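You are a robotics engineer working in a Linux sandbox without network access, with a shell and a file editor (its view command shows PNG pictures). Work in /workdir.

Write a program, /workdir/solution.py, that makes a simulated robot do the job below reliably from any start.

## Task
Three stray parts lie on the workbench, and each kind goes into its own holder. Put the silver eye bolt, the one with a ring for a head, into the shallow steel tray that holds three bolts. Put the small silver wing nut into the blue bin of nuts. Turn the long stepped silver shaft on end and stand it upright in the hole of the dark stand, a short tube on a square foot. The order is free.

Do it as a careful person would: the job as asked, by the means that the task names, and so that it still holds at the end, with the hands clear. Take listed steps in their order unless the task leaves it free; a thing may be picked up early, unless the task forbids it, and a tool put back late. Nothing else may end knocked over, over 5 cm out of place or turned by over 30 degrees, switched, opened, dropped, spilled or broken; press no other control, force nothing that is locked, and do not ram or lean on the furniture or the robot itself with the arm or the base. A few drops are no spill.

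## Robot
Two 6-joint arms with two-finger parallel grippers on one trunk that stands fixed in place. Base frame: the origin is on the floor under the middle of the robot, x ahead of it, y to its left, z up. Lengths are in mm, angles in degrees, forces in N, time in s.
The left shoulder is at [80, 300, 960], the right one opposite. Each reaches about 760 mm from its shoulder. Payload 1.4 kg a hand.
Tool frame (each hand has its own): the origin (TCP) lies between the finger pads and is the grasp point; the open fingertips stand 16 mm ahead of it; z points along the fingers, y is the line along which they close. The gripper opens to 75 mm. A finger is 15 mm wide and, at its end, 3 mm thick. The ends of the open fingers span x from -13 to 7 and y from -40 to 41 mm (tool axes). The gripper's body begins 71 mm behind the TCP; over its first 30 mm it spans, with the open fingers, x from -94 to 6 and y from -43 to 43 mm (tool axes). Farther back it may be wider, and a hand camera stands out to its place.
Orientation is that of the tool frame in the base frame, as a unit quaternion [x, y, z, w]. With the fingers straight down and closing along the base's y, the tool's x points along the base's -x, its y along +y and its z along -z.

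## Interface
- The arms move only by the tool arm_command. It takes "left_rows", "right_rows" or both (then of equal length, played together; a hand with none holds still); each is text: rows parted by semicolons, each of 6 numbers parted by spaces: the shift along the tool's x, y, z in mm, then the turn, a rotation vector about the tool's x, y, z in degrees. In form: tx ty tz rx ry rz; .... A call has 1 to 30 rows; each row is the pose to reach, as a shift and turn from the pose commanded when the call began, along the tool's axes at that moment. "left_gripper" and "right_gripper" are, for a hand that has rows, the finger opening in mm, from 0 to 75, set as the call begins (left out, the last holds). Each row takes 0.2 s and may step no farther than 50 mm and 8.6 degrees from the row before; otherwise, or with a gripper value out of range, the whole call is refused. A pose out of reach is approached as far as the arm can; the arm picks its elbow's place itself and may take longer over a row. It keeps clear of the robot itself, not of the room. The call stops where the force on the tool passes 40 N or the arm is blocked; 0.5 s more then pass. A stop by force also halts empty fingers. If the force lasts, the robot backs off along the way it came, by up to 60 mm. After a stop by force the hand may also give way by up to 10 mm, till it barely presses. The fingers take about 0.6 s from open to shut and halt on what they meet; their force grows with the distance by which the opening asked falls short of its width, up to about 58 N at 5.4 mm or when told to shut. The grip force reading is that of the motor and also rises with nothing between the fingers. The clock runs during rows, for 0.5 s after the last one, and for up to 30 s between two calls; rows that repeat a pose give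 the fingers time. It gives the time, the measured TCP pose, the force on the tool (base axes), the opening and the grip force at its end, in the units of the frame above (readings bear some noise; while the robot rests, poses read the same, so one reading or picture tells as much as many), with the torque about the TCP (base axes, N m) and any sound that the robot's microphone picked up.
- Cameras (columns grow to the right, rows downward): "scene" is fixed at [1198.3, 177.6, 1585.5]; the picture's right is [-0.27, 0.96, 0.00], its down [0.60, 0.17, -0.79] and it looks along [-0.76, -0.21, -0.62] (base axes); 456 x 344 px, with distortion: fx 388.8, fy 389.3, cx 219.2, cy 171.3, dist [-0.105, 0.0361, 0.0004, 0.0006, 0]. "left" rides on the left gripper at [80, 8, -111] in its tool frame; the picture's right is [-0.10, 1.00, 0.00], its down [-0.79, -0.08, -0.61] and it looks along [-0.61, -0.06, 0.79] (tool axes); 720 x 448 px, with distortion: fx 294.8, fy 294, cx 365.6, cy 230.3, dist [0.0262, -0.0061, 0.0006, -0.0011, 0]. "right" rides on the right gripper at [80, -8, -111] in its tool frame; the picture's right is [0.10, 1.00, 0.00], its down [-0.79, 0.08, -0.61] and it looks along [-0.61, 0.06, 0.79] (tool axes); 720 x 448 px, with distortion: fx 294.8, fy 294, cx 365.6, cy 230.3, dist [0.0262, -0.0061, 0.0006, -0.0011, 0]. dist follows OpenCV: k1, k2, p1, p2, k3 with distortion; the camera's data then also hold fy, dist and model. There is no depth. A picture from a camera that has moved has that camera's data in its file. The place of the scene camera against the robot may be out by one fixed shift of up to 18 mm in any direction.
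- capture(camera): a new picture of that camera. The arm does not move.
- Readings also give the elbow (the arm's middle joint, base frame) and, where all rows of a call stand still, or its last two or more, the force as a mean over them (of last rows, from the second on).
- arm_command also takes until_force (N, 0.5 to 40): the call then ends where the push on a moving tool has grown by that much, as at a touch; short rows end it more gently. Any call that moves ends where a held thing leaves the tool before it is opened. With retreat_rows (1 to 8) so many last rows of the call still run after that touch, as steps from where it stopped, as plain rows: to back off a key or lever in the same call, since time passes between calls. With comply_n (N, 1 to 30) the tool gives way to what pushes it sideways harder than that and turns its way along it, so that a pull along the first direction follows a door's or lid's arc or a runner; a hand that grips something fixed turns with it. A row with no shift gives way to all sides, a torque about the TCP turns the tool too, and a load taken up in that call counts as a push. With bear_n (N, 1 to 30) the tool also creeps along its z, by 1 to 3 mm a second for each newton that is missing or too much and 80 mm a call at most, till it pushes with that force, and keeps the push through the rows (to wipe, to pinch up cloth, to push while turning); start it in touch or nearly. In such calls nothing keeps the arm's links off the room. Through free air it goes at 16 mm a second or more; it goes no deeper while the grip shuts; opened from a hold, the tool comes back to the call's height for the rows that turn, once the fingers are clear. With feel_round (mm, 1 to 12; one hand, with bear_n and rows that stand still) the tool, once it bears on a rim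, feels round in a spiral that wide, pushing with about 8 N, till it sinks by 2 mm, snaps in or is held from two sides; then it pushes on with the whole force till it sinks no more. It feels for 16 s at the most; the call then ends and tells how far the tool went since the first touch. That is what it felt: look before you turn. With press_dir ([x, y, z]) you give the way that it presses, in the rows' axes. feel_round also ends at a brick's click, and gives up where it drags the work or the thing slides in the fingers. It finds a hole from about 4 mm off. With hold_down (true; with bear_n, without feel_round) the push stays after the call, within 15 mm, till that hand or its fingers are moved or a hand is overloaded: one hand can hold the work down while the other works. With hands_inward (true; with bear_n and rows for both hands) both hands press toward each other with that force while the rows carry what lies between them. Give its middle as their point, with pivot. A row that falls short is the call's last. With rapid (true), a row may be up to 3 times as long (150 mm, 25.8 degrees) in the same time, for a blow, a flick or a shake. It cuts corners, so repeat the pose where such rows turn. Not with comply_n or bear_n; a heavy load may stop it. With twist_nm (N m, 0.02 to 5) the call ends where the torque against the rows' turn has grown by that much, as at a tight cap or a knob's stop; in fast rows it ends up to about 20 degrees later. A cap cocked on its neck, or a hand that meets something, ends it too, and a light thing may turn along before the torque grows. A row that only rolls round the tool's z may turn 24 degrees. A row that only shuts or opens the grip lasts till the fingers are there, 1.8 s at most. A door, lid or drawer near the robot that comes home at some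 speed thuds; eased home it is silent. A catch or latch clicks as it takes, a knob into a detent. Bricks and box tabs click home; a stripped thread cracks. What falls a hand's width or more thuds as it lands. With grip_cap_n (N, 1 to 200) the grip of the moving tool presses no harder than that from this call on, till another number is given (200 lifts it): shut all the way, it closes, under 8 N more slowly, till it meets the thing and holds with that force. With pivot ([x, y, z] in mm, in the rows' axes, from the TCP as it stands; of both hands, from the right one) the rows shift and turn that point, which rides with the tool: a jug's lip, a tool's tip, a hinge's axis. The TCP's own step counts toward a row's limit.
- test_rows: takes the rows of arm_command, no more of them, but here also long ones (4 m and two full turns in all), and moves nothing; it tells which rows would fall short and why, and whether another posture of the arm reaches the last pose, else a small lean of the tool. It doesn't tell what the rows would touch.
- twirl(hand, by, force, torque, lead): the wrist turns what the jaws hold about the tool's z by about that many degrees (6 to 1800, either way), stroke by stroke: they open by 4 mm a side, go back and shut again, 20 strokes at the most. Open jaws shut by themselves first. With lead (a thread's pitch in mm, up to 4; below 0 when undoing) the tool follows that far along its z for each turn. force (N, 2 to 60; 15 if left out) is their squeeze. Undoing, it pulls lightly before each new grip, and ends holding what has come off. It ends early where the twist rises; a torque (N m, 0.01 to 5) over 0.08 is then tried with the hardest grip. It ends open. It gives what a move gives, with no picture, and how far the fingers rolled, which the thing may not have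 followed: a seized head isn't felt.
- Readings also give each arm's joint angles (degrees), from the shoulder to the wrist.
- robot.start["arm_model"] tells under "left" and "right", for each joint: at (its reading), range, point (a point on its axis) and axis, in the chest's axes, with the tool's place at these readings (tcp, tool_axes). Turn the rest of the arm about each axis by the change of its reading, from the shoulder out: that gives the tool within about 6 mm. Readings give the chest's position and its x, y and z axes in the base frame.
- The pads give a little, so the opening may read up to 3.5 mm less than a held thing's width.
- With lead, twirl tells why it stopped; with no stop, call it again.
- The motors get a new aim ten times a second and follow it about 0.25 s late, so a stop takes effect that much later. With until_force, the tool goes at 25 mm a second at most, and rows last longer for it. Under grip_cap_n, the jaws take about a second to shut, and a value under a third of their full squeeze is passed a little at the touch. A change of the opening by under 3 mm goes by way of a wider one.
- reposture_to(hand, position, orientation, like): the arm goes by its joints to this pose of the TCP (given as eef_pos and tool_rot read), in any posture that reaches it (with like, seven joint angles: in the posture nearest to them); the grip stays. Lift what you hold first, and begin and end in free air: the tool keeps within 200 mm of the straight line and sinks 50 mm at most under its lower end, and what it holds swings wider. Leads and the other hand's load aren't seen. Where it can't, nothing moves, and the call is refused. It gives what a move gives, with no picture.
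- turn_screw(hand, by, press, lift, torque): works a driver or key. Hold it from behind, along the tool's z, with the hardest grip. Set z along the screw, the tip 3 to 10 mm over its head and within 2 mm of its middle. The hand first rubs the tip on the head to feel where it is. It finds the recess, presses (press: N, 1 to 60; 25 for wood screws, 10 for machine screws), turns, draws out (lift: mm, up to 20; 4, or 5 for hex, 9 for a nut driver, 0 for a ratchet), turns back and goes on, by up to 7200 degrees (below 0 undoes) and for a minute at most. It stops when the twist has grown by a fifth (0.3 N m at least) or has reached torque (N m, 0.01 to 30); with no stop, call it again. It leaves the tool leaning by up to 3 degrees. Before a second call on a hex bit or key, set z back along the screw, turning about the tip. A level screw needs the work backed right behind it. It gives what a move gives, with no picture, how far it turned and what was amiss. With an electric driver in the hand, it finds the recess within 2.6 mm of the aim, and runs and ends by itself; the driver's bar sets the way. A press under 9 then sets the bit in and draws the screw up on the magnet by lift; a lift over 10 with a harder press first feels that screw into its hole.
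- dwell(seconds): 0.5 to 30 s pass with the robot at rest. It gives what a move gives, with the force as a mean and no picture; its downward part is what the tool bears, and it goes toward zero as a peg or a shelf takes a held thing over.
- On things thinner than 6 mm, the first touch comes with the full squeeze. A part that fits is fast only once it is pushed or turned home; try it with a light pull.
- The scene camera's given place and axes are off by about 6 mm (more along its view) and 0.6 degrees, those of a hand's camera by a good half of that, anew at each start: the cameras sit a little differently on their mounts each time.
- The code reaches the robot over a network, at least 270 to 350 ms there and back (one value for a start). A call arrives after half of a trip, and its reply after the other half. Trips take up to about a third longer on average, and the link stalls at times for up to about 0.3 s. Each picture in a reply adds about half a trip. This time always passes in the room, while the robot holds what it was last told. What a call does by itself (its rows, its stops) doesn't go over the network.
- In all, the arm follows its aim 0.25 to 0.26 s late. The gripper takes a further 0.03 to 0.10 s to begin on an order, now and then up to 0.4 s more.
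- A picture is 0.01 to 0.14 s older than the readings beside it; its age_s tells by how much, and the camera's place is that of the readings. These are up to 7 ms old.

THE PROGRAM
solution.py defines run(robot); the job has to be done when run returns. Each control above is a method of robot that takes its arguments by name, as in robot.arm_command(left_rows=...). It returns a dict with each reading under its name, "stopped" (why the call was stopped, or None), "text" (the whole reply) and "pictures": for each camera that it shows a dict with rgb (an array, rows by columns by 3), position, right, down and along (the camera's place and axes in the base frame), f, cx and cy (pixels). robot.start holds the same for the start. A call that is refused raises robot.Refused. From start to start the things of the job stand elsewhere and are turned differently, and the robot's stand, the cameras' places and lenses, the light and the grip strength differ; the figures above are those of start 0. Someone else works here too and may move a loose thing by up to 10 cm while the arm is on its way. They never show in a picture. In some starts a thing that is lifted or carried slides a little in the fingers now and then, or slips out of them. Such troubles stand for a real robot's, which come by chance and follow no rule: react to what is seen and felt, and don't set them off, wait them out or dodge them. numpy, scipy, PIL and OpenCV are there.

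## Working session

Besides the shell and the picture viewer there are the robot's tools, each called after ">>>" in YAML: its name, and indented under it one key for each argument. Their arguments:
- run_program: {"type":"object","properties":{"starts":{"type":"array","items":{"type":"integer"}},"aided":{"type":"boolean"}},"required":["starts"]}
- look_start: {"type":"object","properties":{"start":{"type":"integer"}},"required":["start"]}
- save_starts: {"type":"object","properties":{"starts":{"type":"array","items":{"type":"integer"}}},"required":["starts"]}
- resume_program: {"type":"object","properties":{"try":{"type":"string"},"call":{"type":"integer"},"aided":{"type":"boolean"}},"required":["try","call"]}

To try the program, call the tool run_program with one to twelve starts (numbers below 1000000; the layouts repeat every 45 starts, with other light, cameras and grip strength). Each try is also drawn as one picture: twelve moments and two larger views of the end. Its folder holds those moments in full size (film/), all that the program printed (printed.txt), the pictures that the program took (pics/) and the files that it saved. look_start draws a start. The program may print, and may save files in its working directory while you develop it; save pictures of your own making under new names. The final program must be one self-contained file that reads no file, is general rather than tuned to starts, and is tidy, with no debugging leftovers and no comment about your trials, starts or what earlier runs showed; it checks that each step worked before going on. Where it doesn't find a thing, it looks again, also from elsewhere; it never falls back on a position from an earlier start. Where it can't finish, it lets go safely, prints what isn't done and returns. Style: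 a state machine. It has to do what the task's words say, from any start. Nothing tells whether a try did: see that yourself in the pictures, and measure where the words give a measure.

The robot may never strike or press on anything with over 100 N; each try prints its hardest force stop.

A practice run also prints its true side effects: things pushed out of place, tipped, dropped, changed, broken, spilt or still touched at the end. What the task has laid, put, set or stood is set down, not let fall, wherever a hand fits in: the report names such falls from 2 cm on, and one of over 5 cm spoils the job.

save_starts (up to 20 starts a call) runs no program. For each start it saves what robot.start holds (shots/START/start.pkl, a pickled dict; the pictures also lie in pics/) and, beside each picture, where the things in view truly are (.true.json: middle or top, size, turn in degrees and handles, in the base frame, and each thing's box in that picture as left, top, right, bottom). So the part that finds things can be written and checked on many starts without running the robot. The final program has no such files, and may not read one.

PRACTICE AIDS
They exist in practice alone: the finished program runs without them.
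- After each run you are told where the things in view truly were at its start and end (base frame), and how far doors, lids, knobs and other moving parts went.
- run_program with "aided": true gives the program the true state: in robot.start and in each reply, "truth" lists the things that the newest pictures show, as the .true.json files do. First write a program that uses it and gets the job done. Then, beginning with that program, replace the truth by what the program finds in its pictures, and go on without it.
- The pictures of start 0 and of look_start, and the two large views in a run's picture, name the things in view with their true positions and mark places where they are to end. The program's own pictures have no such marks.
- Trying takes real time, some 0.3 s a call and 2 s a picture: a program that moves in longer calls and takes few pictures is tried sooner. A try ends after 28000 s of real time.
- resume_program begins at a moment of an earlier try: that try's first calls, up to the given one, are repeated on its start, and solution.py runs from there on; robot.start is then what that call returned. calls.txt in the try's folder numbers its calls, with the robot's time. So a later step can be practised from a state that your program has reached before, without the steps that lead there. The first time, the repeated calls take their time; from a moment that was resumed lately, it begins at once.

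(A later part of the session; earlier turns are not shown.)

>>> run_program:
  starts: [162,163,164,165,166,167,168,169,170,171,172,173]

```text
start 162: the program ran to its end; ended at 503 s after 204 calls; force stops 0; side effects: none; picture: runs/045_start162/film.png
truly, at the start (base frame, mm): eye bolt middle [570.0, 60.0, 864.0], turned 0.0 degrees; bolt tray middle [670.0, 200.0, 874.0], turned 0.0 degrees; wing nut middle [555.0, -4.0, 870.0], turned -146.0 degrees; parts bin middle [687.0, -212.0, 922.0], turned -178.0 degrees; layshaft middle [579.0, 180.0, 876.0], turned -94.0 degrees; shaft stand middle [679.0, 75.0, 884.0], turned 115.0 degrees; nut middle [649.0, -223.0, 868.0], turned 6.0 degrees; nut middle [648.0, -180.0, 868.0], turned -63.0 degrees; flange bolt middle [661.0, 200.0, 872.0], turned 0.0 degrees; flange bolt middle [671.0, 227.0, 872.0], turned 0.0 degrees; flange bolt middle [651.0, 173.0, 872.0], turned 0.0 degrees; nut middle [648.0, -154.0, 868.0], turned -132.0 degrees; nut middle [682.0, -216.0, 868.0], turned -17.0 degrees; nut middle [681.0, -188.0, 868.0], turned -86.0 degrees; nut middle [680.0, -141.0, 868.0], turned -155.0 degrees; nut middle [732.0, -251.0, 868.0], turned 29.0 degrees
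truly, at the end (base frame, mm): eye bolt middle [713.0, 199.0, 868.0], turned 64.0 degrees; bolt tray middle [670.0, 200.0, 874.0], turned 0.0 degrees; wing nut middle [724.0, -123.0, 874.0], turned -126.0 degrees; parts bin middle [687.0, -212.0, 922.0], turned -178.0 degrees; layshaft middle [680.0, 74.0, 963.0], turned -13.0 degrees; shaft stand middle [679.0, 75.0, 884.0], turned 115.0 degrees; nut middle [649.0, -223.0, 868.0], turned 6.0 degrees; flange bolt middle [671.0, 227.0, 872.0], turned 0.0 degrees; flange bolt middle [661.0, 200.0, 872.0], turned 0.0 degrees; nut middle [648.0, -180.0, 868.0], turned -63.0 degrees; flange bolt middle [651.0, 173.0, 872.0], turned 0.0 degrees; nut middle [648.0, -154.0, 868.0], turned -132.0 degrees; nut middle [682.0, -216.0, 868.0], turned -17.0 degrees; nut middle [681.0, -188.0, 868.0], turned -86.0 degrees; nut middle [680.0, -141.0, 868.0], turned -155.0 degrees; nut middle [732.0, -251.0, 868.0], turned 29.0 degrees
All three parts are in their holders.

start 163: the program ran to its end; ended at 506 s after 221 calls; force stops 0; side effects: none; picture: runs/045_start163/film.png
truly, at the start (base frame, mm): eye bolt middle [520.0, 110.0, 864.0], turned 0.0 degrees; bolt tray middle [620.0, 250.0, 874.0], turned 0.0 degrees; wing nut middle [604.0, 33.0, 870.0], turned -146.0 degrees; parts bin middle [659.0, -187.0, 922.0], turned 78.0 degrees; layshaft middle [529.0, 230.0, 876.0], turned -94.0 degrees; shaft stand middle [802.0, 140.0, 884.0], turned 78.0 degrees; flange bolt middle [601.0, 223.0, 872.0], turned 0.0 degrees; flange bolt middle [611.0, 250.0, 872.0], turned 0.0 degrees; flange bolt middle [621.0, 277.0, 872.0], turned 0.0 degrees; nut middle [656.0, -181.0, 868.0], turned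 -121.0 degrees; nut middle [658.0, -147.0, 868.0], turned -98.0 degrees; nut middle [683.0, -187.0, 868.0], turned 170.0 degrees; nut middle [700.0, -158.0, 868.0], turned -167.0 degrees; nut middle [729.0, -198.0, 868.0], turned 101.0 degrees; nut middle [725.0, -164.0, 868.0], turned 124.0 degrees; synchro ring middle [785.0, 330.0, 864.0], turned -90.0 degrees
truly, at the end (base frame, mm): eye bolt middle [662.0, 251.0, 868.0], turned 64.0 degrees; bolt tray middle [621.0, 250.0, 874.0], turned 0.0 degrees; wing nut middle [736.0, -225.0, 874.0], turned 161.0 degrees; parts bin middle [659.0, -187.0, 922.0], turned 78.0 degrees; layshaft middle [802.0, 140.0, 963.0], turned -16.0 degrees; shaft stand middle [802.0, 140.0, 884.0], turned 78.0 degrees; flange bolt middle [611.0, 256.0, 871.0], turned -4.0 degrees; flange bolt middle [601.0, 228.0, 871.0], turned -4.0 degrees; flange bolt middle [621.0, 277.0, 872.0], turned 0.0 degrees; nut middle [656.0, -181.0, 868.0], turned -121.0 degrees; nut middle [658.0, -147.0, 868.0], turned -98.0 degrees; nut middle [683.0, -187.0, 868.0], turned 170.0 degrees; nut middle [700.0, -158.0, 868.0], turned -167.0 degrees; nut middle [729.0, -198.0, 868.0], turned 101.0 degrees; nut middle [725.0, -164.0, 868.0], turned 124.0 degrees
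truly, parts that move: right workbench drawer slides from 0 (shut) to 565 (open) mm: 0 at the start, 0 to 0 on the way, 0 at the end; dowel pin slides from 0 (shut) to 10 (open) mm: 0 at the start, 0 to 0 on the way, 0 at the end; ball bearing inner race turns from 0 (shut) to 360 (open) degrees: -0 at the start, -0 to -0 on the way, -0 at the end
All three parts are in their holders.

start 164: the program ran to its end; ended at 796 s after 391 calls; force stops 0; side effects: none; picture: runs/045_start164/film.png
truly, at the start (base frame, mm): eye bolt middle [570.0, 60.0, 864.0], turned 0.0 degrees; bolt tray middle [670.0, 200.0, 874.0], turned 0.0 degrees; wing nut middle [618.0, -25.0, 870.0], turned -102.0 degrees; parts bin middle [705.0, -212.0, 922.0], turned -111.0 degrees; layshaft middle [579.0, 180.0, 876.0], turned -94.0 degrees; shaft stand middle [709.0, 35.0, 884.0], turned 154.0 degrees; flange bolt middle [661.0, 200.0, 872.0], turned 0.0 degrees; flange bolt middle [671.0, 227.0, 872.0], turned 0.0 degrees; flange bolt middle [651.0, 173.0, 872.0], turned 0.0 degrees; right workbench drawer middle [787.0, -149.0, 735.0], slid to 0.0 (shut 0.0, open 565.0)
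truly, at the end (base frame, mm): eye bolt middle [713.0, 197.0, 868.0], turned 65.0 degrees; bolt tray middle [671.0, 200.0, 874.0], turned 0.0 degrees; parts bin middle [706.0, -212.0, 922.0], turned -111.0 degrees; layshaft middle [784.0, 16.0, 963.0], turned -20.0 degrees; shaft stand middle [783.0, 16.0, 884.0], turned 149.0 degrees; flange bolt middle [672.0, 227.0, 872.0], turned 0.0 degrees; flange bolt middle [652.0, 178.0, 871.0], turned -4.0 degrees; flange bolt middle [662.0, 195.0, 871.0], turned 4.0 degrees; nut middle [688.0, -161.0, 868.0], turned -42.0 degrees
truly, parts that move: right workbench drawer slides from 0 (shut) to 565 (open) mm: 0 at the start, 0 to 0 on the way, 0 at the end; ball bearing inner race turns from 0 (shut) to 360 (open) degrees: -0 at the start, -0 to -0 on the way, -0 at the end
All three parts are in their holders.

start 165: the program ran to its end; ended at 682 s after 312 calls; force stops 0; side effects: none; picture: runs/045_start165/film.png
truly, at the start (base frame, mm): eye bolt middle [570.0, 110.0, 864.0], turned 0.0 degrees; bolt tray middle [670.0, 250.0, 874.0], turned 0.0 degrees; wing nut middle [659.0, 109.0, 870.0], turned 63.0 degrees; parts bin middle [632.0, -61.0, 922.0], turned 81.0 degrees; layshaft middle [579.0, 230.0, 876.0], turned -94.0 degrees; shaft stand middle [750.0, 94.0, 884.0], turned 107.0 degrees; flange bolt middle [651.0, 223.0, 872.0], turned 0.0 degrees; flange bolt middle [661.0, 250.0, 872.0], turned 0.0 degrees; flange bolt middle [671.0, 277.0, 872.0], turned 0.0 degrees; nut middle [585.0, -98.0, 868.0], turned -72.0 degrees; nut middle [615.0, -102.0, 868.0], turned -141.0 degrees; nut middle [660.0, -107.0, 868.0], turned 150.0 degrees; nut middle [684.0, -110.0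, 868.0], turned 81.0 degrees; synchro ring middle [835.0, 330.0, 864.0], turned -90.0 degrees
truly, at the end (base frame, mm): eye bolt middle [715.0, 248.0, 868.0], turned 65.0 degrees; bolt tray middle [671.0, 250.0, 874.0], turned 0.0 degrees; parts bin middle [633.0, -62.0, 922.0], turned 81.0 degrees; layshaft middle [751.0, 93.0, 963.0], turned -9.0 degrees; shaft stand middle [751.0, 94.0, 884.0], turned 107.0 degrees; flange bolt middle [652.0, 218.0, 871.0], turned 4.0 degrees; flange bolt middle [662.0, 245.0, 871.0], turned 4.0 degrees; flange bolt middle [672.0, 277.0, 872.0], turned 0.0 degrees; nut middle [586.0, -99.0, 868.0], turned -72.0 degrees; nut middle [616.0, -103.0, 868.0], turned -141.0 degrees; nut middle [661.0, -108.0, 868.0], turned 150.0 degrees; nut middle [685.0, -111.0, 868.0], turned 81.0 degrees
truly, parts that move: right workbench drawer slides from 0 (shut) to 565 (open) mm: 0 at the start, 0 to 0 on the way, 0 at the end; ball bearing inner race turns from 0 (shut) to 360 (open) degrees: -0 at the start, -0 to -0 on the way, -0 at the end; dowel pin slides from 0 (shut) to 10 (open) mm: 0 at the start, 0 to 0 on the way, 0 at the end
All three parts are in their holders.

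start 166: the program ran to its end; ended at 465 s after 207 calls; force stops 0; side effects: none; picture: runs/045_start166/film.png
truly, at the start (base frame, mm): eye bolt middle [494.0, 54.0, 864.0], turned -87.0 degrees; bolt tray middle [620.0, 250.0, 874.0], turned 0.0 degrees; wing nut middle [575.0, 65.0, 870.0], turned -28.0 degrees; parts bin middle [643.0, -162.0, 922.0], turned 149.0 degrees; layshaft middle [529.0, 230.0, 876.0], turned -94.0 degrees; shaft stand middle [781.0, 99.0, 884.0], turned -83.0 degrees; flange bolt middle [601.0, 223.0, 872.0], turned 0.0 degrees; flange bolt middle [611.0, 250.0, 872.0], turned 0.0 degrees; flange bolt middle [621.0, 277.0, 872.0], turned 0.0 degrees; nut middle [605.0, -151.0, 868.0], turned -27.0 degrees; nut middle [660.0, -220.0, 868.0], turned -3.0 degrees; nut middle [637.0, -163.0, 868.0], turned -49.0 degrees; nut middle [628.0, -114.0, 868.0], turned -96.0 degrees; nut middle [674.0, -193.0, 868.0], turned -72.0 degrees; nut middle [651.0, -139.0, 868.0], turned -119.0 degrees; nut middle [642.0, -93.0, 868.0], turned -165.0 degrees
truly, at the end (base frame, mm): eye bolt middle [665.0, 252.0, 868.0], turned 64.0 degrees; bolt tray middle [620.0, 250.0, 874.0], turned 0.0 degrees; parts bin middle [643.0, -162.0, 922.0], turned 150.0 degrees; layshaft middle [781.0, 99.0, 963.0], turned -16.0 degrees; shaft stand middle [781.0, 99.0, 884.0], turned -83.0 degrees; flange bolt middle [611.0, 255.0, 871.0], turned -4.0 degrees; flange bolt middle [601.0, 228.0, 871.0], turned -4.0 degrees; flange bolt middle [621.0, 283.0, 871.0], turned -4.0 degrees; nut middle [605.0, -151.0, 868.0], turned -26.0 degrees; nut middle [660.0, -220.0, 868.0], turned -3.0 degrees; nut middle [637.0, -163.0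, 868.0], turned -49.0 degrees; nut middle [674.0, -193.0, 868.0], turned -72.0 degrees; nut middle [628.0, -114.0, 868.0], turned -95.0 degrees; nut middle [651.0, -139.0, 868.0], turned -118.0 degrees; nut middle [642.0, -93.0, 868.0], turned -164.0 degrees; nut middle [696.0, -153.0, 868.0], turned -141.0 degrees
truly, parts that move: ball bearing inner race turns from 0 (shut) to 360 (open) degrees: -0 at the start, -0 to -0 on the way, -0 at the end
All three parts are in their holders.

start 167: the program ran to its end; ended at 313 s after 108 calls; force stops 0; side effects: none; picture: runs/045_start167/film.png
truly, at the start (base frame, mm): eye bolt middle [520.0, 60.0, 864.0], turned 0.0 degrees; bolt tray middle [620.0, 200.0, 874.0], turned 0.0 degrees; wing nut middle [508.0, 0.0, 870.0], turned -176.0 degrees; parts bin middle [577.0, -146.0, 922.0], turned -67.0 degrees; layshaft middle [529.0, 180.0, 876.0], turned -94.0 degrees; shaft stand middle [801.0, 71.0, 884.0], turned -157.0 degrees; flange bolt middle [621.0, 227.0, 872.0], turned 0.0 degrees; flange bolt middle [611.0, 200.0, 872.0], turned 0.0 degrees; flange bolt middle [601.0, 173.0, 872.0], turned 0.0 degrees; nut middle [513.0, -178.0, 868.0], turned -44.0 degrees; nut middle [507.0, -132.0, 868.0], turned -67.0 degrees; nut middle [529.0, -121.0, 868.0], turned 2.0 degrees; nut middle [557.0, -160.0, 868.0], turned 25.0 degrees; nut middle [582.0, -149.0, 868.0], turned 94.0 degrees; nut middle [571.0, -102.0, 868.0], turned 71.0 degrees; nut middle [598.0, -90.0, 868.0], turned 140.0 degrees
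truly, at the end (base frame, mm): eye bolt middle [665.0, 201.0, 868.0], turned 63.0 degrees; bolt tray middle [620.0, 200.0, 874.0], turned 0.0 degrees; wing nut middle [648.0, -138.0, 874.0], turned -178.0 degrees; parts bin middle [577.0, -146.0, 922.0], turned -67.0 degrees; layshaft middle [529.0, 180.0, 876.0], turned -94.0 degrees; shaft stand middle [801.0, 71.0, 884.0], turned -157.0 degrees; nut middle [513.0, -178.0, 868.0], turned -44.0 degrees; nut middle [561.0, -193.0, 868.0], turned 48.0 degrees; nut middle [507.0, -132.0, 868.0], turned -67.0 degrees; nut middle [557.0, -160.0, 868.0], turned 25.0 degrees; flange bolt middle [621.0, 227.0, 872.0], turned 0.0 degrees; flange bolt middle [611.0, 200.0, 872.0], turned 0.0 degrees; nut middle [529.0, -121.0, 868.0], turned 2.0 degrees; flange bolt middle [601.0, 173.0, 872.0], turned 0.0 degrees; nut middle [601.0, -178.0, 868.0], turned 117.0 degrees; nut middle [582.0, -149.0, 868.0], turned 94.0 degrees
truly, parts that move: ball bearing inner race turns from 0 (shut) to 360 (open) degrees: -0 at the start, -0 to -0 on the way, -0 at the end
Not done: the shaft is not in the stand: no hand can get at it

start 168: the program ran to its end; ended at 534 s after 244 calls; force stops 0; side effects: none; picture: runs/045_start168/film.png
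truly, at the start (base frame, mm): eye bolt middle [521.0, 18.0, 864.0], turned 88.0 degrees; bolt tray middle [620.0, 200.0, 874.0], turned 0.0 degrees; wing nut middle [577.0, 11.0, 870.0], turned -140.0 degrees; parts bin middle [654.0, -199.0, 922.0], turned -133.0 degrees; layshaft middle [529.0, 180.0, 876.0], turned -94.0 degrees; shaft stand middle [728.0, 42.0, 884.0], turned -107.0 degrees; flange bolt middle [621.0, 227.0, 872.0], turned 0.0 degrees; flange bolt middle [611.0, 200.0, 872.0], turned 0.0 degrees; flange bolt middle [601.0, 173.0, 872.0], turned 0.0 degrees; nut middle [599.0, -154.0, 868.0], turned -110.0 degrees; nut middle [633.0, -186.0, 868.0], turned -41.0 degrees; nut middle [653.0, -205.0, 868.0], turned 28.0 degrees; nut middle [638.0, -129.0, 868.0], turned -133.0 degrees; nut middle [657.0, -145.0, 868.0], turned -64.0 degrees; nut middle [691.0, -175.0, 868.0], turned 5.0 degrees; nut middle [714.0, -195.0, 868.0], turned 74.0 degrees
truly, at the end (base frame, mm): eye bolt middle [664.0, 200.0, 868.0], turned -120.0 degrees; bolt tray middle [621.0, 200.0, 874.0], turned 0.0 degrees; wing nut middle [705.0, -216.0, 874.0], turned -53.0 degrees; parts bin middle [654.0, -199.0, 922.0], turned -133.0 degrees; layshaft middle [727.0, 42.0, 963.0], turned 9.0 degrees; shaft stand middle [726.0, 42.0, 884.0], turned -107.0 degrees; flange bolt middle [622.0, 222.0, 871.0], turned 4.0 degrees; flange bolt middle [612.0, 195.0, 871.0], turned 4.0 degrees; flange bolt middle [602.0, 178.0, 871.0], turned -4.0 degrees; nut middle [599.0, -154.0, 868.0], turned -110.0 degrees; nut middle [633.0, -186.0, 868.0], turned -41.0 degrees; nut middle [653.0, -205.0, 868.0], turned 28.0 degrees; nut middle [638.0, -130.0, 868.0], turned -133.0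 degrees; nut middle [657.0, -145.0, 868.0], turned -64.0 degrees; nut middle [691.0, -175.0, 868.0], turned 5.0 degrees; nut middle [714.0, -195.0, 868.0], turned 74.0 degrees
truly, parts that move: ball bearing inner race turns from 0 (shut) to 360 (open) degrees: -0 at the start, -0 to -0 on the way, -0 at the end
All three parts are in their holders.

start 169: the program ran to its end; ended at 579 s after 243 calls; force stops 0; side effects: none; picture: runs/045_start169/film.png
truly, at the start (base frame, mm): eye bolt middle [588.0, 14.0, 864.0], turned 126.0 degrees; bolt tray middle [620.0, 200.0, 874.0], turned 0.0 degrees; wing nut middle [523.0, -1.0, 870.0], turned 94.0 degrees; parts bin middle [572.0, -222.0, 922.0], turned 26.0 degrees; layshaft middle [529.0, 180.0, 876.0], turned -94.0 degrees; shaft stand middle [728.0, 64.0, 884.0], turned -71.0 degrees; nut middle [528.0, -232.0, 868.0], turned 164.0 degrees; nut middle [514.0, -205.0, 868.0], turned -127.0 degrees; nut middle [550.0, -272.0, 868.0], turned 95.0 degrees; nut middle [562.0, -293.0, 868.0], turned 26.0 degrees; nut middle [574.0, -217.0, 868.0], turned -173.0 degrees; nut middle [586.0, -242.0, 868.0], turned 118.0 degrees; nut middle [607.0, -284.0, 868.0], turned 50.0 degrees; nut middle [601.0, -197.0, 868.0], turned -150.0 degrees; nut middle [620.0, -236.0, 868.0], turned 141.0 degrees; nut middle [630.0, -259.0, 868.0], turned 72.0 degrees
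truly, at the end (base frame, mm): eye bolt middle [658.0, 195.0, 868.0], turned -120.0 degrees; bolt tray middle [621.0, 201.0, 874.0], turned 0.0 degrees; wing nut middle [566.0, -149.0, 874.0], turned 112.0 degrees; parts bin middle [572.0, -222.0, 922.0], turned 26.0 degrees; layshaft middle [729.0, 64.0, 963.0], turned -20.0 degrees; shaft stand middle [728.0, 64.0, 884.0], turned -71.0 degrees; nut middle [528.0, -232.0, 868.0], turned 164.0 degrees; nut middle [550.0, -272.0, 868.0], turned 95.0 degrees; nut middle [514.0, -205.0, 868.0], turned -127.0 degrees; nut middle [562.0, -293.0, 868.0], turned 26.0 degrees; nut middle [586.0, -242.0, 868.0], turned 118.0 degrees; nut middle [574.0, -217.0, 868.0], turned -173.0 degrees; nut middle [607.0, -284.0, 868.0], turned 50.0 degrees; nut middle [620.0, -236.0, 868.0], turned 141.0 degrees; flange bolt middle [622.0, 222.0, 871.0], turned 4.0 degrees; nut middle [601.0, -197.0, 868.0], turned -150.0 degrees
truly, parts that move: ball bearing inner race turns from 0 (shut) to 360 (open) degrees: -0 at the start, -0 to -0 on the way, -0 at the end
The step lift broke off: stopped in row 9 (left hand): the held thing left the tool; the commanded pose is now the measured one
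All three parts are in their holders.

start 170: the program ran to its end; ended at 581 s after 239 calls; force stops 0; side effects: none; picture: runs/045_start170/film.png
truly, at the start (base frame, mm): eye bolt middle [520.0, 110.0, 864.0], turned 0.0 degrees; bolt tray middle [620.0, 250.0, 874.0], turned 0.0 degrees; wing nut middle [608.0, 70.0, 870.0], turned -107.0 degrees; parts bin middle [636.0, -129.0, 922.0], turned -87.0 degrees; layshaft middle [529.0, 230.0, 876.0], turned -94.0 degrees; shaft stand middle [753.0, 120.0, 884.0], turned -144.0 degrees; flange bolt middle [601.0, 223.0, 872.0], turned 0.0 degrees; flange bolt middle [611.0, 250.0, 872.0], turned 0.0 degrees; flange bolt middle [621.0, 277.0, 872.0], turned 0.0 degrees; nut middle [575.0, -92.0, 868.0], turned -87.0 degrees; nut middle [599.0, -90.0, 868.0], turned -18.0 degrees; nut middle [640.0, -134.0, 868.0], turned 74.0 degrees; nut middle [645.0, -86.0, 868.0], turned 51.0 degrees; nut middle [675.0, -83.0, 868.0], turned 120.0 degrees; synchro ring middle [785.0, 330.0, 864.0], turned -90.0 degrees; idler gear middle [790.0, 230.0, 874.0], turned -90.0 degrees
truly, at the end (base frame, mm): eye bolt middle [666.0, 250.0, 868.0], turned 65.0 degrees; bolt tray middle [620.0, 250.0, 874.0], turned 0.0 degrees; wing nut middle [629.0, -105.0, 874.0], turned -166.0 degrees; parts bin middle [636.0, -129.0, 922.0], turned -87.0 degrees; layshaft middle [753.0, 120.0, 963.0], turned -15.0 degrees; shaft stand middle [751.0, 120.0, 884.0], turned -145.0 degrees; flange bolt middle [611.0, 250.0, 872.0], turned 0.0 degrees; flange bolt middle [601.0, 223.0, 872.0], turned 0.0 degrees; flange bolt middle [621.0, 277.0, 872.0], turned 0.0 degrees; nut middle [612.0, -135.0,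 868.0], turned 5.0 degrees; nut middle [599.0, -90.0, 868.0], turned -18.0 degrees; nut middle [640.0, -134.0, 868.0], turned 74.0 degrees; nut middle [645.0, -86.0, 868.0], turned 51.0 degrees; nut middle [675.0, -83.0, 868.0], turned 120.0 degrees
truly, parts that move: right workbench drawer slides from 0 (shut) to 565 (open) mm: 0 at the start, 0 to 0 on the way, 0 at the end; ball bearing inner race turns from 0 (shut) to 360 (open) degrees: -0 at the start, -0 to -0 on the way, -0 at the end
All three parts are in their holders.

start 171: the program ran to its end; ended at 452 s after 185 calls; force stops 0; side effects: none; picture: runs/045_start171/film.png
truly, at the start (base frame, mm): eye bolt middle [586.0, 70.0, 864.0], turned -85.0 degrees; bolt tray middle [620.0, 250.0, 874.0], turned 0.0 degrees; wing nut middle [509.0, 108.0, 870.0], turned -25.0 degrees; parts bin middle [592.0, -159.0, 922.0], turned -133.0 degrees; layshaft middle [529.0, 230.0, 876.0], turned -94.0 degrees; shaft stand middle [710.0, 91.0, 884.0], turned -146.0 degrees; flange bolt middle [601.0, 223.0, 872.0], turned 0.0 degrees; flange bolt middle [611.0, 250.0, 872.0], turned 0.0 degrees; flange bolt middle [621.0, 277.0, 872.0], turned 0.0 degrees; synchro ring middle [785.0, 330.0, 864.0], turned -90.0 degrees; idler gear middle [790.0, 230.0, 874.0], turned -90.0 degrees; round pump cover middle [798.0, 440.0, 867.0], turned -90.0 degrees; right workbench drawer middle [737.0, -99.0, 735.0], slid to 0.0 (shut 0.0, open 565.0)
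truly, at the end (base frame, mm): eye bolt middle [665.0, 252.0, 868.0], turned 63.0 degrees; bolt tray middle [620.0, 250.0, 874.0], turned 0.0 degrees; parts bin middle [592.0, -159.0, 922.0], turned -133.0 degrees; layshaft middle [710.0, 90.0, 963.0], turned -12.0 degrees; shaft stand middle [710.0, 91.0, 884.0], turned -146.0 degrees; flange bolt middle [611.0, 250.0, 872.0], turned 0.0 degrees; flange bolt middle [601.0, 223.0, 872.0], turned 0.0 degrees; flange bolt middle [621.0, 283.0, 871.0], turned -5.0 degrees
truly, parts that move: right workbench drawer slides from 0 (shut) to 565 (open) mm: 0 at the start, 0 to 0 on the way, 0 at the end; ball bearing inner race turns from 0 (shut) to 360 (open) degrees: -0 at the start, -0 to -0 on the way, -0 at the end; dowel pin slides from 0 (shut) to 10 (open) mm: 0 at the start, 0 to 0 on the way, 0 at the end
All three parts are in their holders.

start 172: the program ran to its end; ended at 533 s after 251 calls; force stops 0; side effects: none; picture: runs/045_start172/film.png
truly, at the start (base frame, mm): eye bolt middle [524.0, -71.0, 864.0], turned -156.0 degrees; bolt tray middle [620.0, 200.0, 874.0], turned 0.0 degrees; wing nut middle [574.0, 66.0, 870.0], turned 68.0 degrees; parts bin middle [673.0, -148.0, 922.0], turned -1.0 degrees; layshaft middle [529.0, 180.0, 876.0], turned -94.0 degrees; shaft stand middle [742.0, 36.0, 884.0], turned 159.0 degrees; flange bolt middle [621.0, 227.0, 872.0], turned 0.0 degrees; flange bolt middle [611.0, 200.0, 872.0], turned 0.0 degrees; flange bolt middle [601.0, 173.0, 872.0], turned 0.0 degrees; nut middle [677.0, -219.0, 868.0], turned 22.0 degrees; nut middle [678.0, -172.0, 868.0], turned 91.0 degrees; nut middle [678.0, -144.0, 868.0], turned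 160.0 degrees; nut middle [708.0, -208.0, 868.0], turned 45.0 degrees; nut middle [710.0, -182.0, 868.0], turned 114.0 degrees; nut middle [712.0, -139.0, 868.0], turned -177.0 degrees; synchro ring middle [785.0, 280.0, 864.0], turned -90.0 degrees
truly, at the end (base frame, mm): eye bolt middle [658.0, 197.0, 868.0], turned -117.0 degrees; bolt tray middle [621.0, 200.0, 874.0], turned 0.0 degrees; wing nut middle [722.0, -105.0, 869.0], turned 162.0 degrees; parts bin middle [673.0, -148.0, 922.0], turned -1.0 degrees; layshaft middle [742.0, 35.0, 963.0], turned -18.0 degrees; shaft stand middle [742.0, 36.0, 884.0], turned 159.0 degrees; flange bolt middle [621.0, 227.0, 872.0], turned 0.0 degrees; flange bolt middle [611.0, 206.0, 871.0], turned -4.0 degrees; flange bolt middle [601.0, 178.0, 871.0], turned -4.0 degrees; nut middle [677.0, -219.0, 868.0], turned 22.0 degrees; nut middle [678.0, -172.0, 868.0], turned 91.0 degrees; nut middle [708.0, -208.0, 868.0], turned 45.0 degrees; nut middle [678.0, -144.0, 868.0], turned 160.0 degrees; nut middle [710.0, -182.0, 868.0], turned 114.0 degrees; nut middle [712.0, -139.0, 868.0], turned -177.0 degrees
truly, parts that move: right workbench drawer slides from 0 (shut) to 565 (open) mm: 0 at the start, 0 to 0 on the way, 0 at the end; ball bearing inner race turns from 0 (shut) to 360 (open) degrees: -0 at the start, -0 to -0 on the way, -0 at the end; dowel pin slides from 0 (shut) to 10 (open) mm: 0 at the start, 0 to 0 on the way, 0 at the end
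All three parts are in their holders.

start 173: the program ran to its end; ended at 500 s after 224 calls; force stops 0; side effects: none; picture: runs/045_start173/film.png
truly, at the start (base frame, mm): eye bolt middle [520.0, 60.0, 864.0], turned 0.0 degrees; bolt tray middle [620.0, 200.0, 874.0], turned 0.0 degrees; wing nut middle [541.0, -12.0, 870.0], turned -99.0 degrees; parts bin middle [651.0, -190.0, 922.0], turned 71.0 degrees; layshaft middle [529.0, 180.0, 876.0], turned -94.0 degrees; shaft stand middle [630.0, 83.0, 884.0], turned -84.0 degrees; flange bolt middle [621.0, 227.0, 872.0], turned 0.0 degrees; flange bolt middle [611.0, 200.0, 872.0], turned 0.0 degrees; flange bolt middle [601.0, 173.0, 872.0], turned 0.0 degrees; nut middle [654.0, -150.0, 868.0], turned -105.0 degrees; nut middle [675.0, -193.0, 868.0], turned 163.0 degrees; nut middle [695.0, -165.0, 868.0], turned -174.0 degrees; nut middle [720.0, -208.0, 868.0], turned 94.0 degrees; nut middle [719.0, -174.0, 868.0], turned 117.0 degrees; synchro ring middle [785.0, 280.0, 864.0], turned -90.0 degrees; right workbench drawer middle [737.0, -149.0, 735.0], slid to 0.0 (shut 0.0, open 565.0)
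truly, at the end (base frame, mm): eye bolt middle [662.0, 202.0, 868.0], turned 63.0 degrees; bolt tray middle [621.0, 200.0, 874.0], turned 0.0 degrees; parts bin middle [651.0, -190.0, 922.0], turned 72.0 degrees; layshaft middle [631.0, 83.0, 963.0], turned -21.0 degrees; shaft stand middle [630.0, 83.0, 884.0], turned -84.0 degrees; flange bolt middle [621.0, 227.0, 872.0], turned 0.0 degrees; flange bolt middle [611.0, 200.0, 872.0], turned 0.0 degrees; flange bolt middle [602.0, 173.0, 872.0], turned 0.0 degrees; nut middle [649.0, -184.0, 868.0], turned -127.0 degrees; nut middle [675.0, -193.0, 868.0], turned 164.0 degrees; nut middle [695.0, -165.0, 868.0], turned -173.0 degrees; nut middle [720.0, -208.0, 868.0], turned 95.0 degrees; nut middle [719.0, -174.0, 868.0], turned 118.0 degrees
truly, parts that move: right workbench drawer slides from 0 (shut) to 565 (open) mm: 0 at the start, 0 to 0 on the way, 0 at the end; dowel pin slides from 0 (shut) to 10 (open) mm: 0 at the start, 0 to 0 on the way, 0 at the end; ball bearing inner race turns from 0 (shut) to 360 (open) degrees: -0 at the start, -0 to -0 on the way, -0 at the end
All three parts are in their holders.
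```

```bash
cd /workdir && cmp solution.py /tmp/solution_045.py && echo same && cat dev/bincheck.py && python dev/bincheck.py 045_start164 706 -212; python dev/bincheck.py 045_start165 633 -62; python dev/bincheck.py 045_start166 643 -162; python dev/bincheck.py 045_start171 592 -159; python dev/bincheck.py 045_start173 651 -190
```

```text
same
import sys,json,glob,cv2,numpy as np
ims=[]
a=sys.argv[1:]
for run,x,y in zip(a[::3],a[1::3],a[2::3]):
    p=np.array([float(x),float(y),868.]); best=[]
    for f in sorted(glob.glob(f'/workdir/runs/{run}/pics/*.json')):
        if 'scene' in f: continue
        j=json.load(open(f)); pos=np.array(j['position']); d=p-pos; n=np.linalg.norm(d)
        if -d[2]/n>0.7 and n<330: best.append(f); print(run,f.split('/')[-1],pos,round(d@np.array(j['along'])/n,2))
    f=best[-1]; im=cv2.imread(f[:-4]+'png'); cv2.putText(im,run+' '+f.split('/')[-1],(5,20),0,0.6,(0,255,255),2); ims.append(im)
while len(ims)%2: ims.append(ims[0]*0)
cv2.imwrite('/tmp/m.png',np.vstack([np.hstack(ims[i:i+2]) for i in range(0,len(ims),2)]))
045_start164 099_right.json [ 694.5 -202.1 1105.1] 0.33
045_start164 131_right.json [ 572.  -255.  1086.8] 0.88
045_start164 311_right.json [ 736.5 -281.6 1077.6] 0.44
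045_start164 324_right.json [ 734.8 -279.4 1086.5] 0.42
045_start164 333_right.json [ 734.9 -279.9 1085.5] 0.43
045_start164 371_right.json [ 733.4 -284.6 1079.7] 0.45
045_start164 386_right.json [ 735.2 -280.3 1087.4] 0.42
045_start164 390_right.json [ 735.3 -280.4 1086.9] 0.42
045_start164 402_right.json [ 734.6 -279.3 1087.1] 0.42
045_start165 138_right.json [584.  -62.4 998.6] -0.01
045_start165 150_right.json [ 663.8 -149.4 1103.2] 0.81
045_start165 183_left.json [ 529.6   92.3 1059.8] 0.38
045_start165 226_right.json [ 516.5  -15.8 1109.9] 0.69
045_start165 228_right.json [ 512.7  -12.5 1110.7] 0.69
045_start165 237_right.json [ 512.9  -12.8 1111.2] 0.69
045_start165 239_right.json [ 516.5  -13.9 1107.8] 0.7
045_start165 272_right.json [ 514.1  -18.7 1111.1] 0.7
045_start165 274_right.json [ 510.7  -15.7 1115.3] 0.69
045_start165 279_right.json [ 510.7  -15.5 1115.3] 0.69
045_start165 281_right.json [ 514.7  -15.3 1114.3] 0.69
045_start165 312_right.json [ 685.3 -156.6 1170.7] 0.58
045_start165 320_right.json [ 686.  -155.9 1168.1] 0.58
045_start166 082_right.json [ 602.5 -193.9 1018.4] 0.03
045_start166 095_right.json [ 564.6  -63.4 1108.8] 0.8
045_start166 119_left.json [ 463.   -69.5 1099.9] 0.6
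045_start166 169_right.json [ 745.4 -194.8 1087. ] 0.29
045_start166 178_right.json [ 745.5 -194.  1084.1] 0.29
045_start166 212_right.json [ 743.  -198.5 1092.9] 0.3
045_start171 085_right.json [ 570.7 -343.7 1107.7] 0.84
045_start171 108_right.json [ 533.2 -234.5 1070.7] 0.79
045_start171 184_right.json [ 709.6 -200.5 1076.4] 0.37
045_start171 189_right.json [ 709.7 -199.7 1074.6] 0.37
045_start173 076_right.json [ 544.4 -307.6 1105.5] 0.84
045_start173 090_right.json [ 538.4 -260.3 1093.4] 0.83
045_start173 169_right.json [ 622.3 -155.7 1045.9] -0.21
045_start173 175_right.json [ 622.8 -156.3 1046.2] -0.21
045_start173 215_right.json [ 620.8 -155.6 1048.9] -0.21
045_start173 222_right.json [ 620.8 -155.7 1048.5] -0.21
```

```bash
cd /workdir && python - <<'E'
import cv2,numpy as np
L=[('164','131'),('165','150'),('166','095'),('171','108'),('173','090')]
ims=[]
for s,n in L:
    im=cv2.imread(f'runs/045_start{s}/pics/{n}_right.png'); cv2.putText(im,s+' '+n,(5,20),0,0.6,(0,255,255),2); ims.append(im)
ims.append(ims[0]*0)
cv2.imwrite('/tmp/m.png',np.vstack([np.hstack(ims[i:i+2]) for i in range(0,6,2)]))
E
```

```text
(no output)
```

View /tmp/m.png

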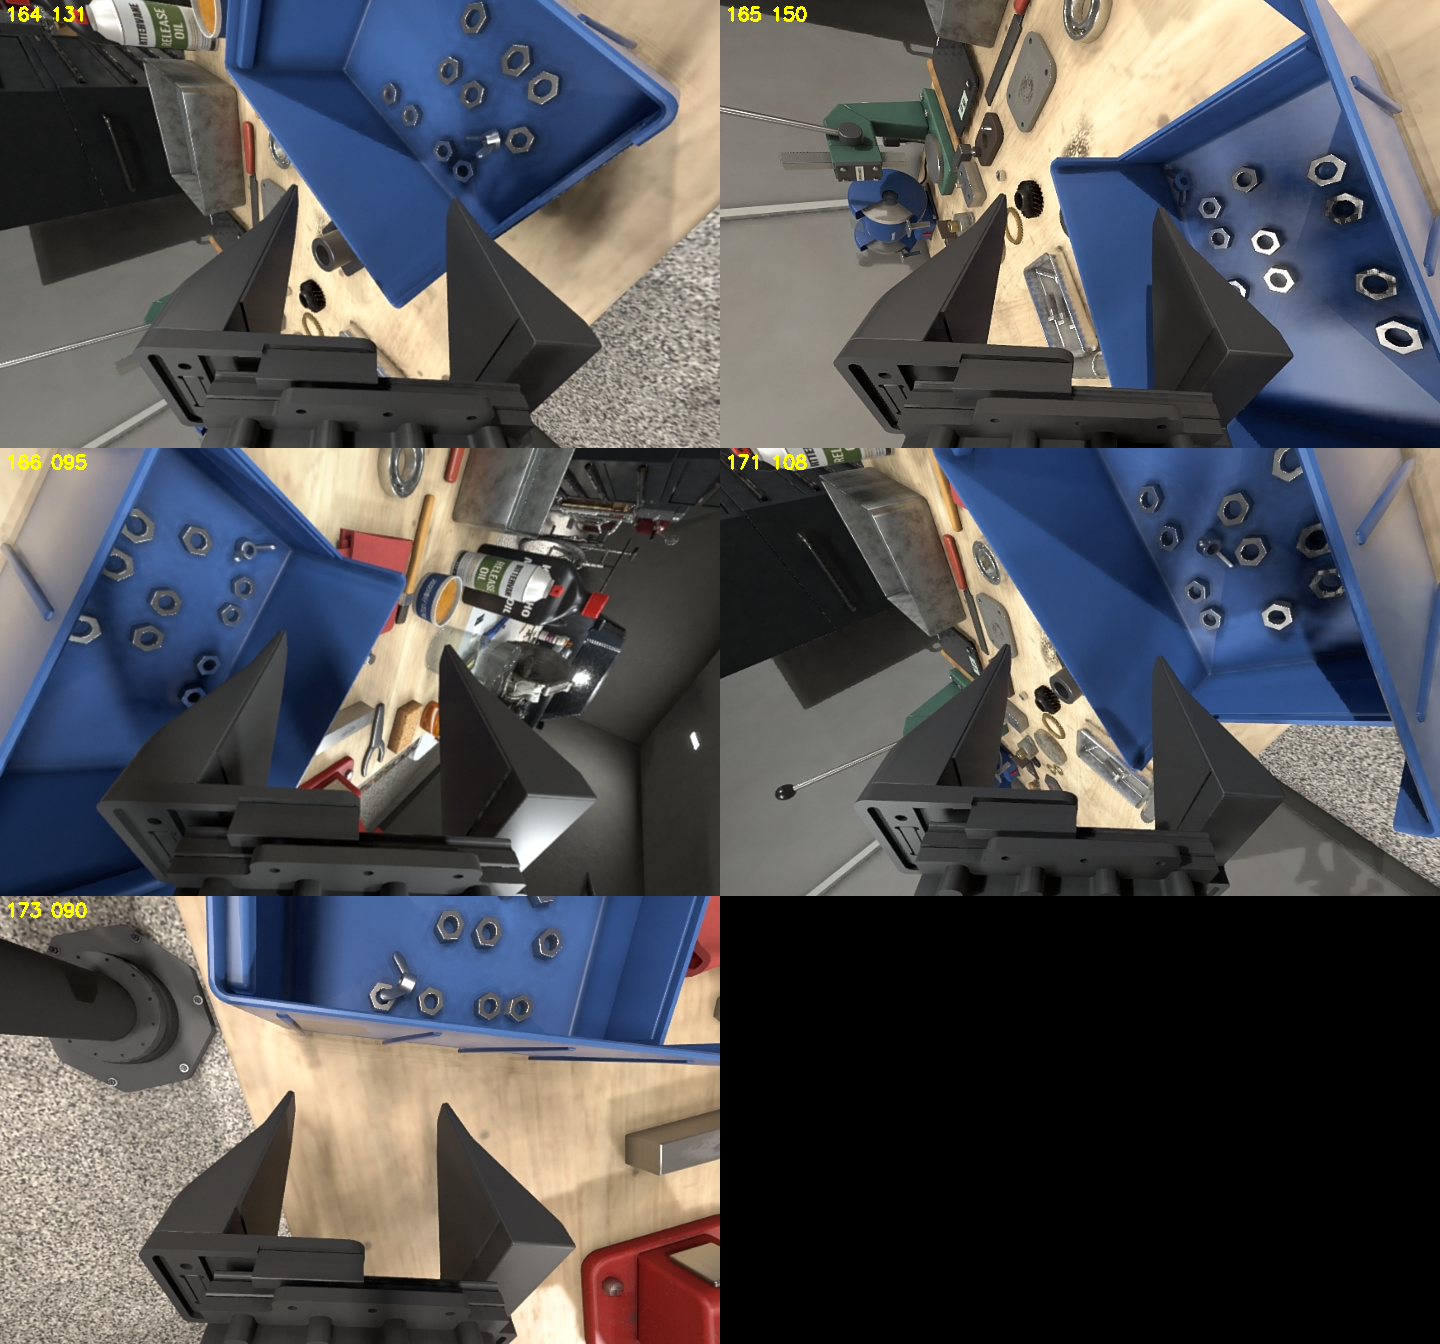

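```bash
cd /workdir && python - <<'E'
import cv2,numpy as np
im=cv2.imread('runs/045_start165/pics/150_right.png')[140:270,410:560]
im=(255*(im/255.)**0.6).astype(np.uint8)
cv2.imwrite('/tmp/m.png',cv2.resize(im,None,fx=5,fy=5,interpolation=cv2.INTER_CUBIC))
E
grep -n "left the tool" runs/045_start169/calls.txt | cut -c1-260; grep -n "gripper=0\|gripper\": 0\|gripper': 0" runs/045_start169/calls.txt | cut -c1-200; head -3 runs/045_start169/calls.txt | cut -c1-300; cat runs/045_start164/printed.txt; ls runs/045_start164/pics | grep scene.png | tr '\n' ' '
```

```text
1 1.9 s arm_command
2 3.9 s arm_command
3 6.3 s arm_command
All three parts are in their holders.
000_scene.png 031_scene.png 032_scene.png 060_scene.png 061_scene.png 079_scene.png 092_scene.png 093_scene.png 120_scene.png 132_scene.png 157_scene.png 158_scene.png 205_scene.png 216_scene.png 252_scene.png 259_scene.png 271_scene.png 283_scene.png 315_scene.png 325_scene.png 337_scene.png 375_scene.png 387_scene.png 394_scene.png 403_scene.png 423_scene.png 
```

View /tmp/m.png

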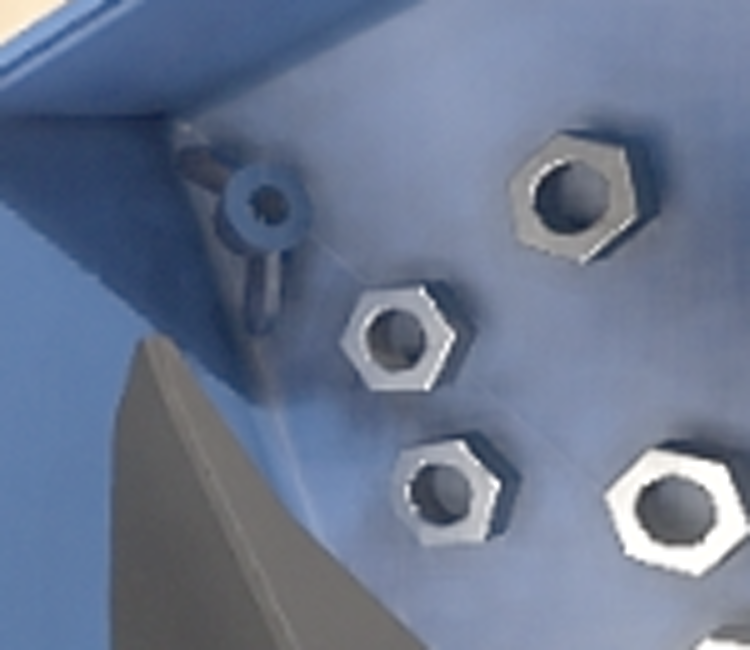

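View /workdir/runs/045_start164/film.png

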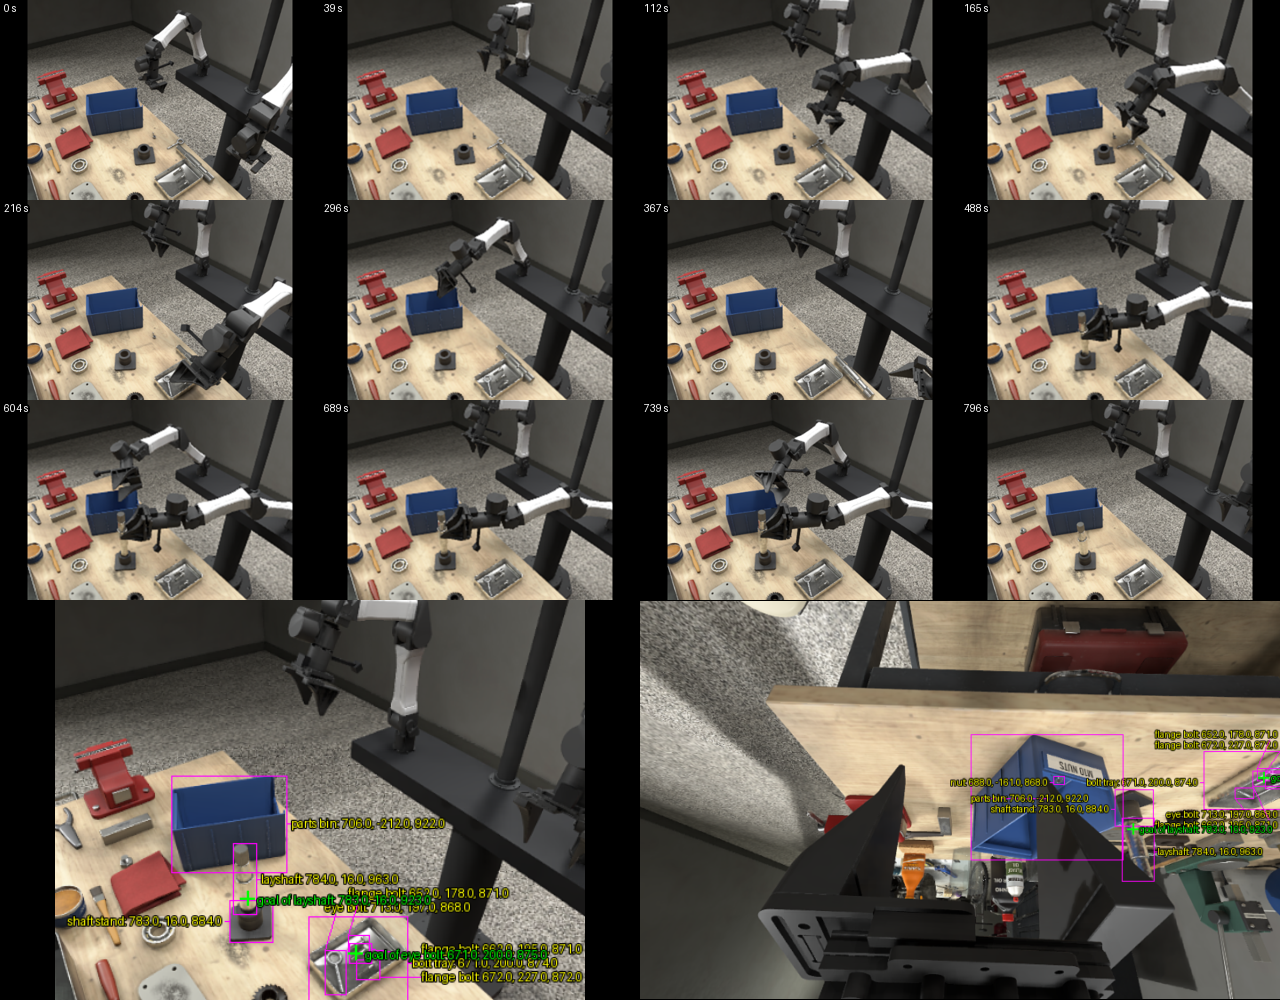

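View /workdir/runs/045_start169/film.png

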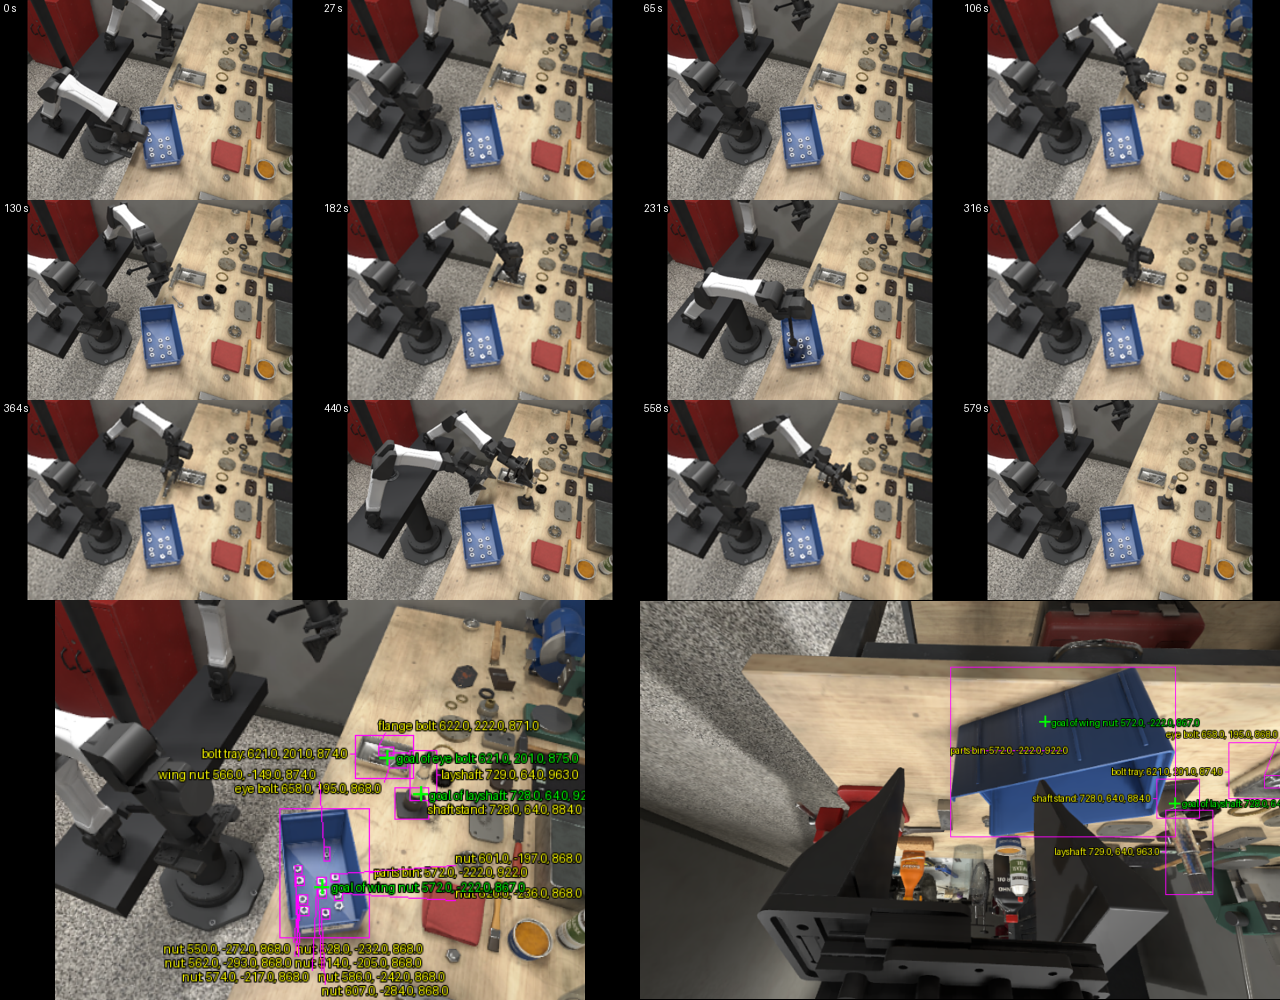

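```bash
cd /workdir && ls runs/045_start169/pics | grep png | tr '\n' ' '; echo; grep -v "arm_command$" runs/045_start169/calls.txt | head -40; head -22 solution.py; cmp solution.py /tmp/solution_045.py && echo "solution.py is the tested file"
```

```text
000_left.png 000_right.png 000_scene.png 006_left.png 009_left.png 012_left.png 015_left.png 019_right.png 022_right.png 025_right.png 028_right.png 031_scene.png 032_scene.png 035_left.png 050_scene.png 052_left.png 055_left.png 056_scene.png 058_left.png 071_left.png 072_scene.png 090_left.png 091_scene.png 095_right.png 105_right.png 106_scene.png 118_right.png 119_scene.png 123_left.png 125_left.png 149_left.png 151_left.png 152_scene.png 153_scene.png 156_left.png 197_right.png 201_right.png 202_scene.png 210_right.png 214_right.png 215_scene.png 249_right.png 253_right.png 254_scene.png 276_left.png 277_scene.png 
5 9.1 s capture
7 13.2 s capture
9 19.1 s capture
11 27.0 s capture
14 36.2 s capture
16 41.9 s capture
18 48.5 s capture
20 57.1 s capture
22 64.5 s capture
23 81.1 s capture
25 92.8 s capture
33 110.0 s reposture_to
34 111.1 s reposture_to
37 116.3 s capture
39 120.9 s capture
41 127.8 s capture
42 130.2 s capture
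44 137.4 s capture
54 160.6 s capture
55 162.6 s capture
71 190.7 s capture
72 193.1 s capture
75 207.5 s capture
84 228.7 s capture
85 231.4 s capture
95 258.8 s capture
96 264.3 s capture
99 287.7 s capture
101 293.7 s capture
122 333.6 s capture
124 341.9 s capture
125 344.6 s capture
126 345.4 s capture
129 358.6 s capture
139 380.6 s reposture_to
140 381.8 s reposture_to
141 382.8 s reposture_to
142 384.1 s reposture_to
143 385.3 s reposture_to
144 386.5 s reposture_to
"""Puts an eye bolt into its tray, a wing nut into its bin and a shaft into its stand.

Every picture is registered on the grain of the bench top. That gives the true place of its
camera and, picture by picture, calibrates the arms. Things are found by fitting their shapes to
the pictures, moves are planned against those shapes, and a state machine (class Job) leads each
part from the search to the final check. Lengths are in mm and angles in degrees.
"""
import copy
from dataclasses import dataclass, replace
from functools import cached_property, lru_cache
from itertools import product

import cv2
import numpy as np
from scipy.optimize import least_squares
from scipy.spatial.transform import Rotation

BENCH = 860.0
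AREA = (440, 900, -480, 480)
UP = np.array([0.0, 0.0, 1.0])
SIDES = ("left", "right")

solution.py is the tested file
```

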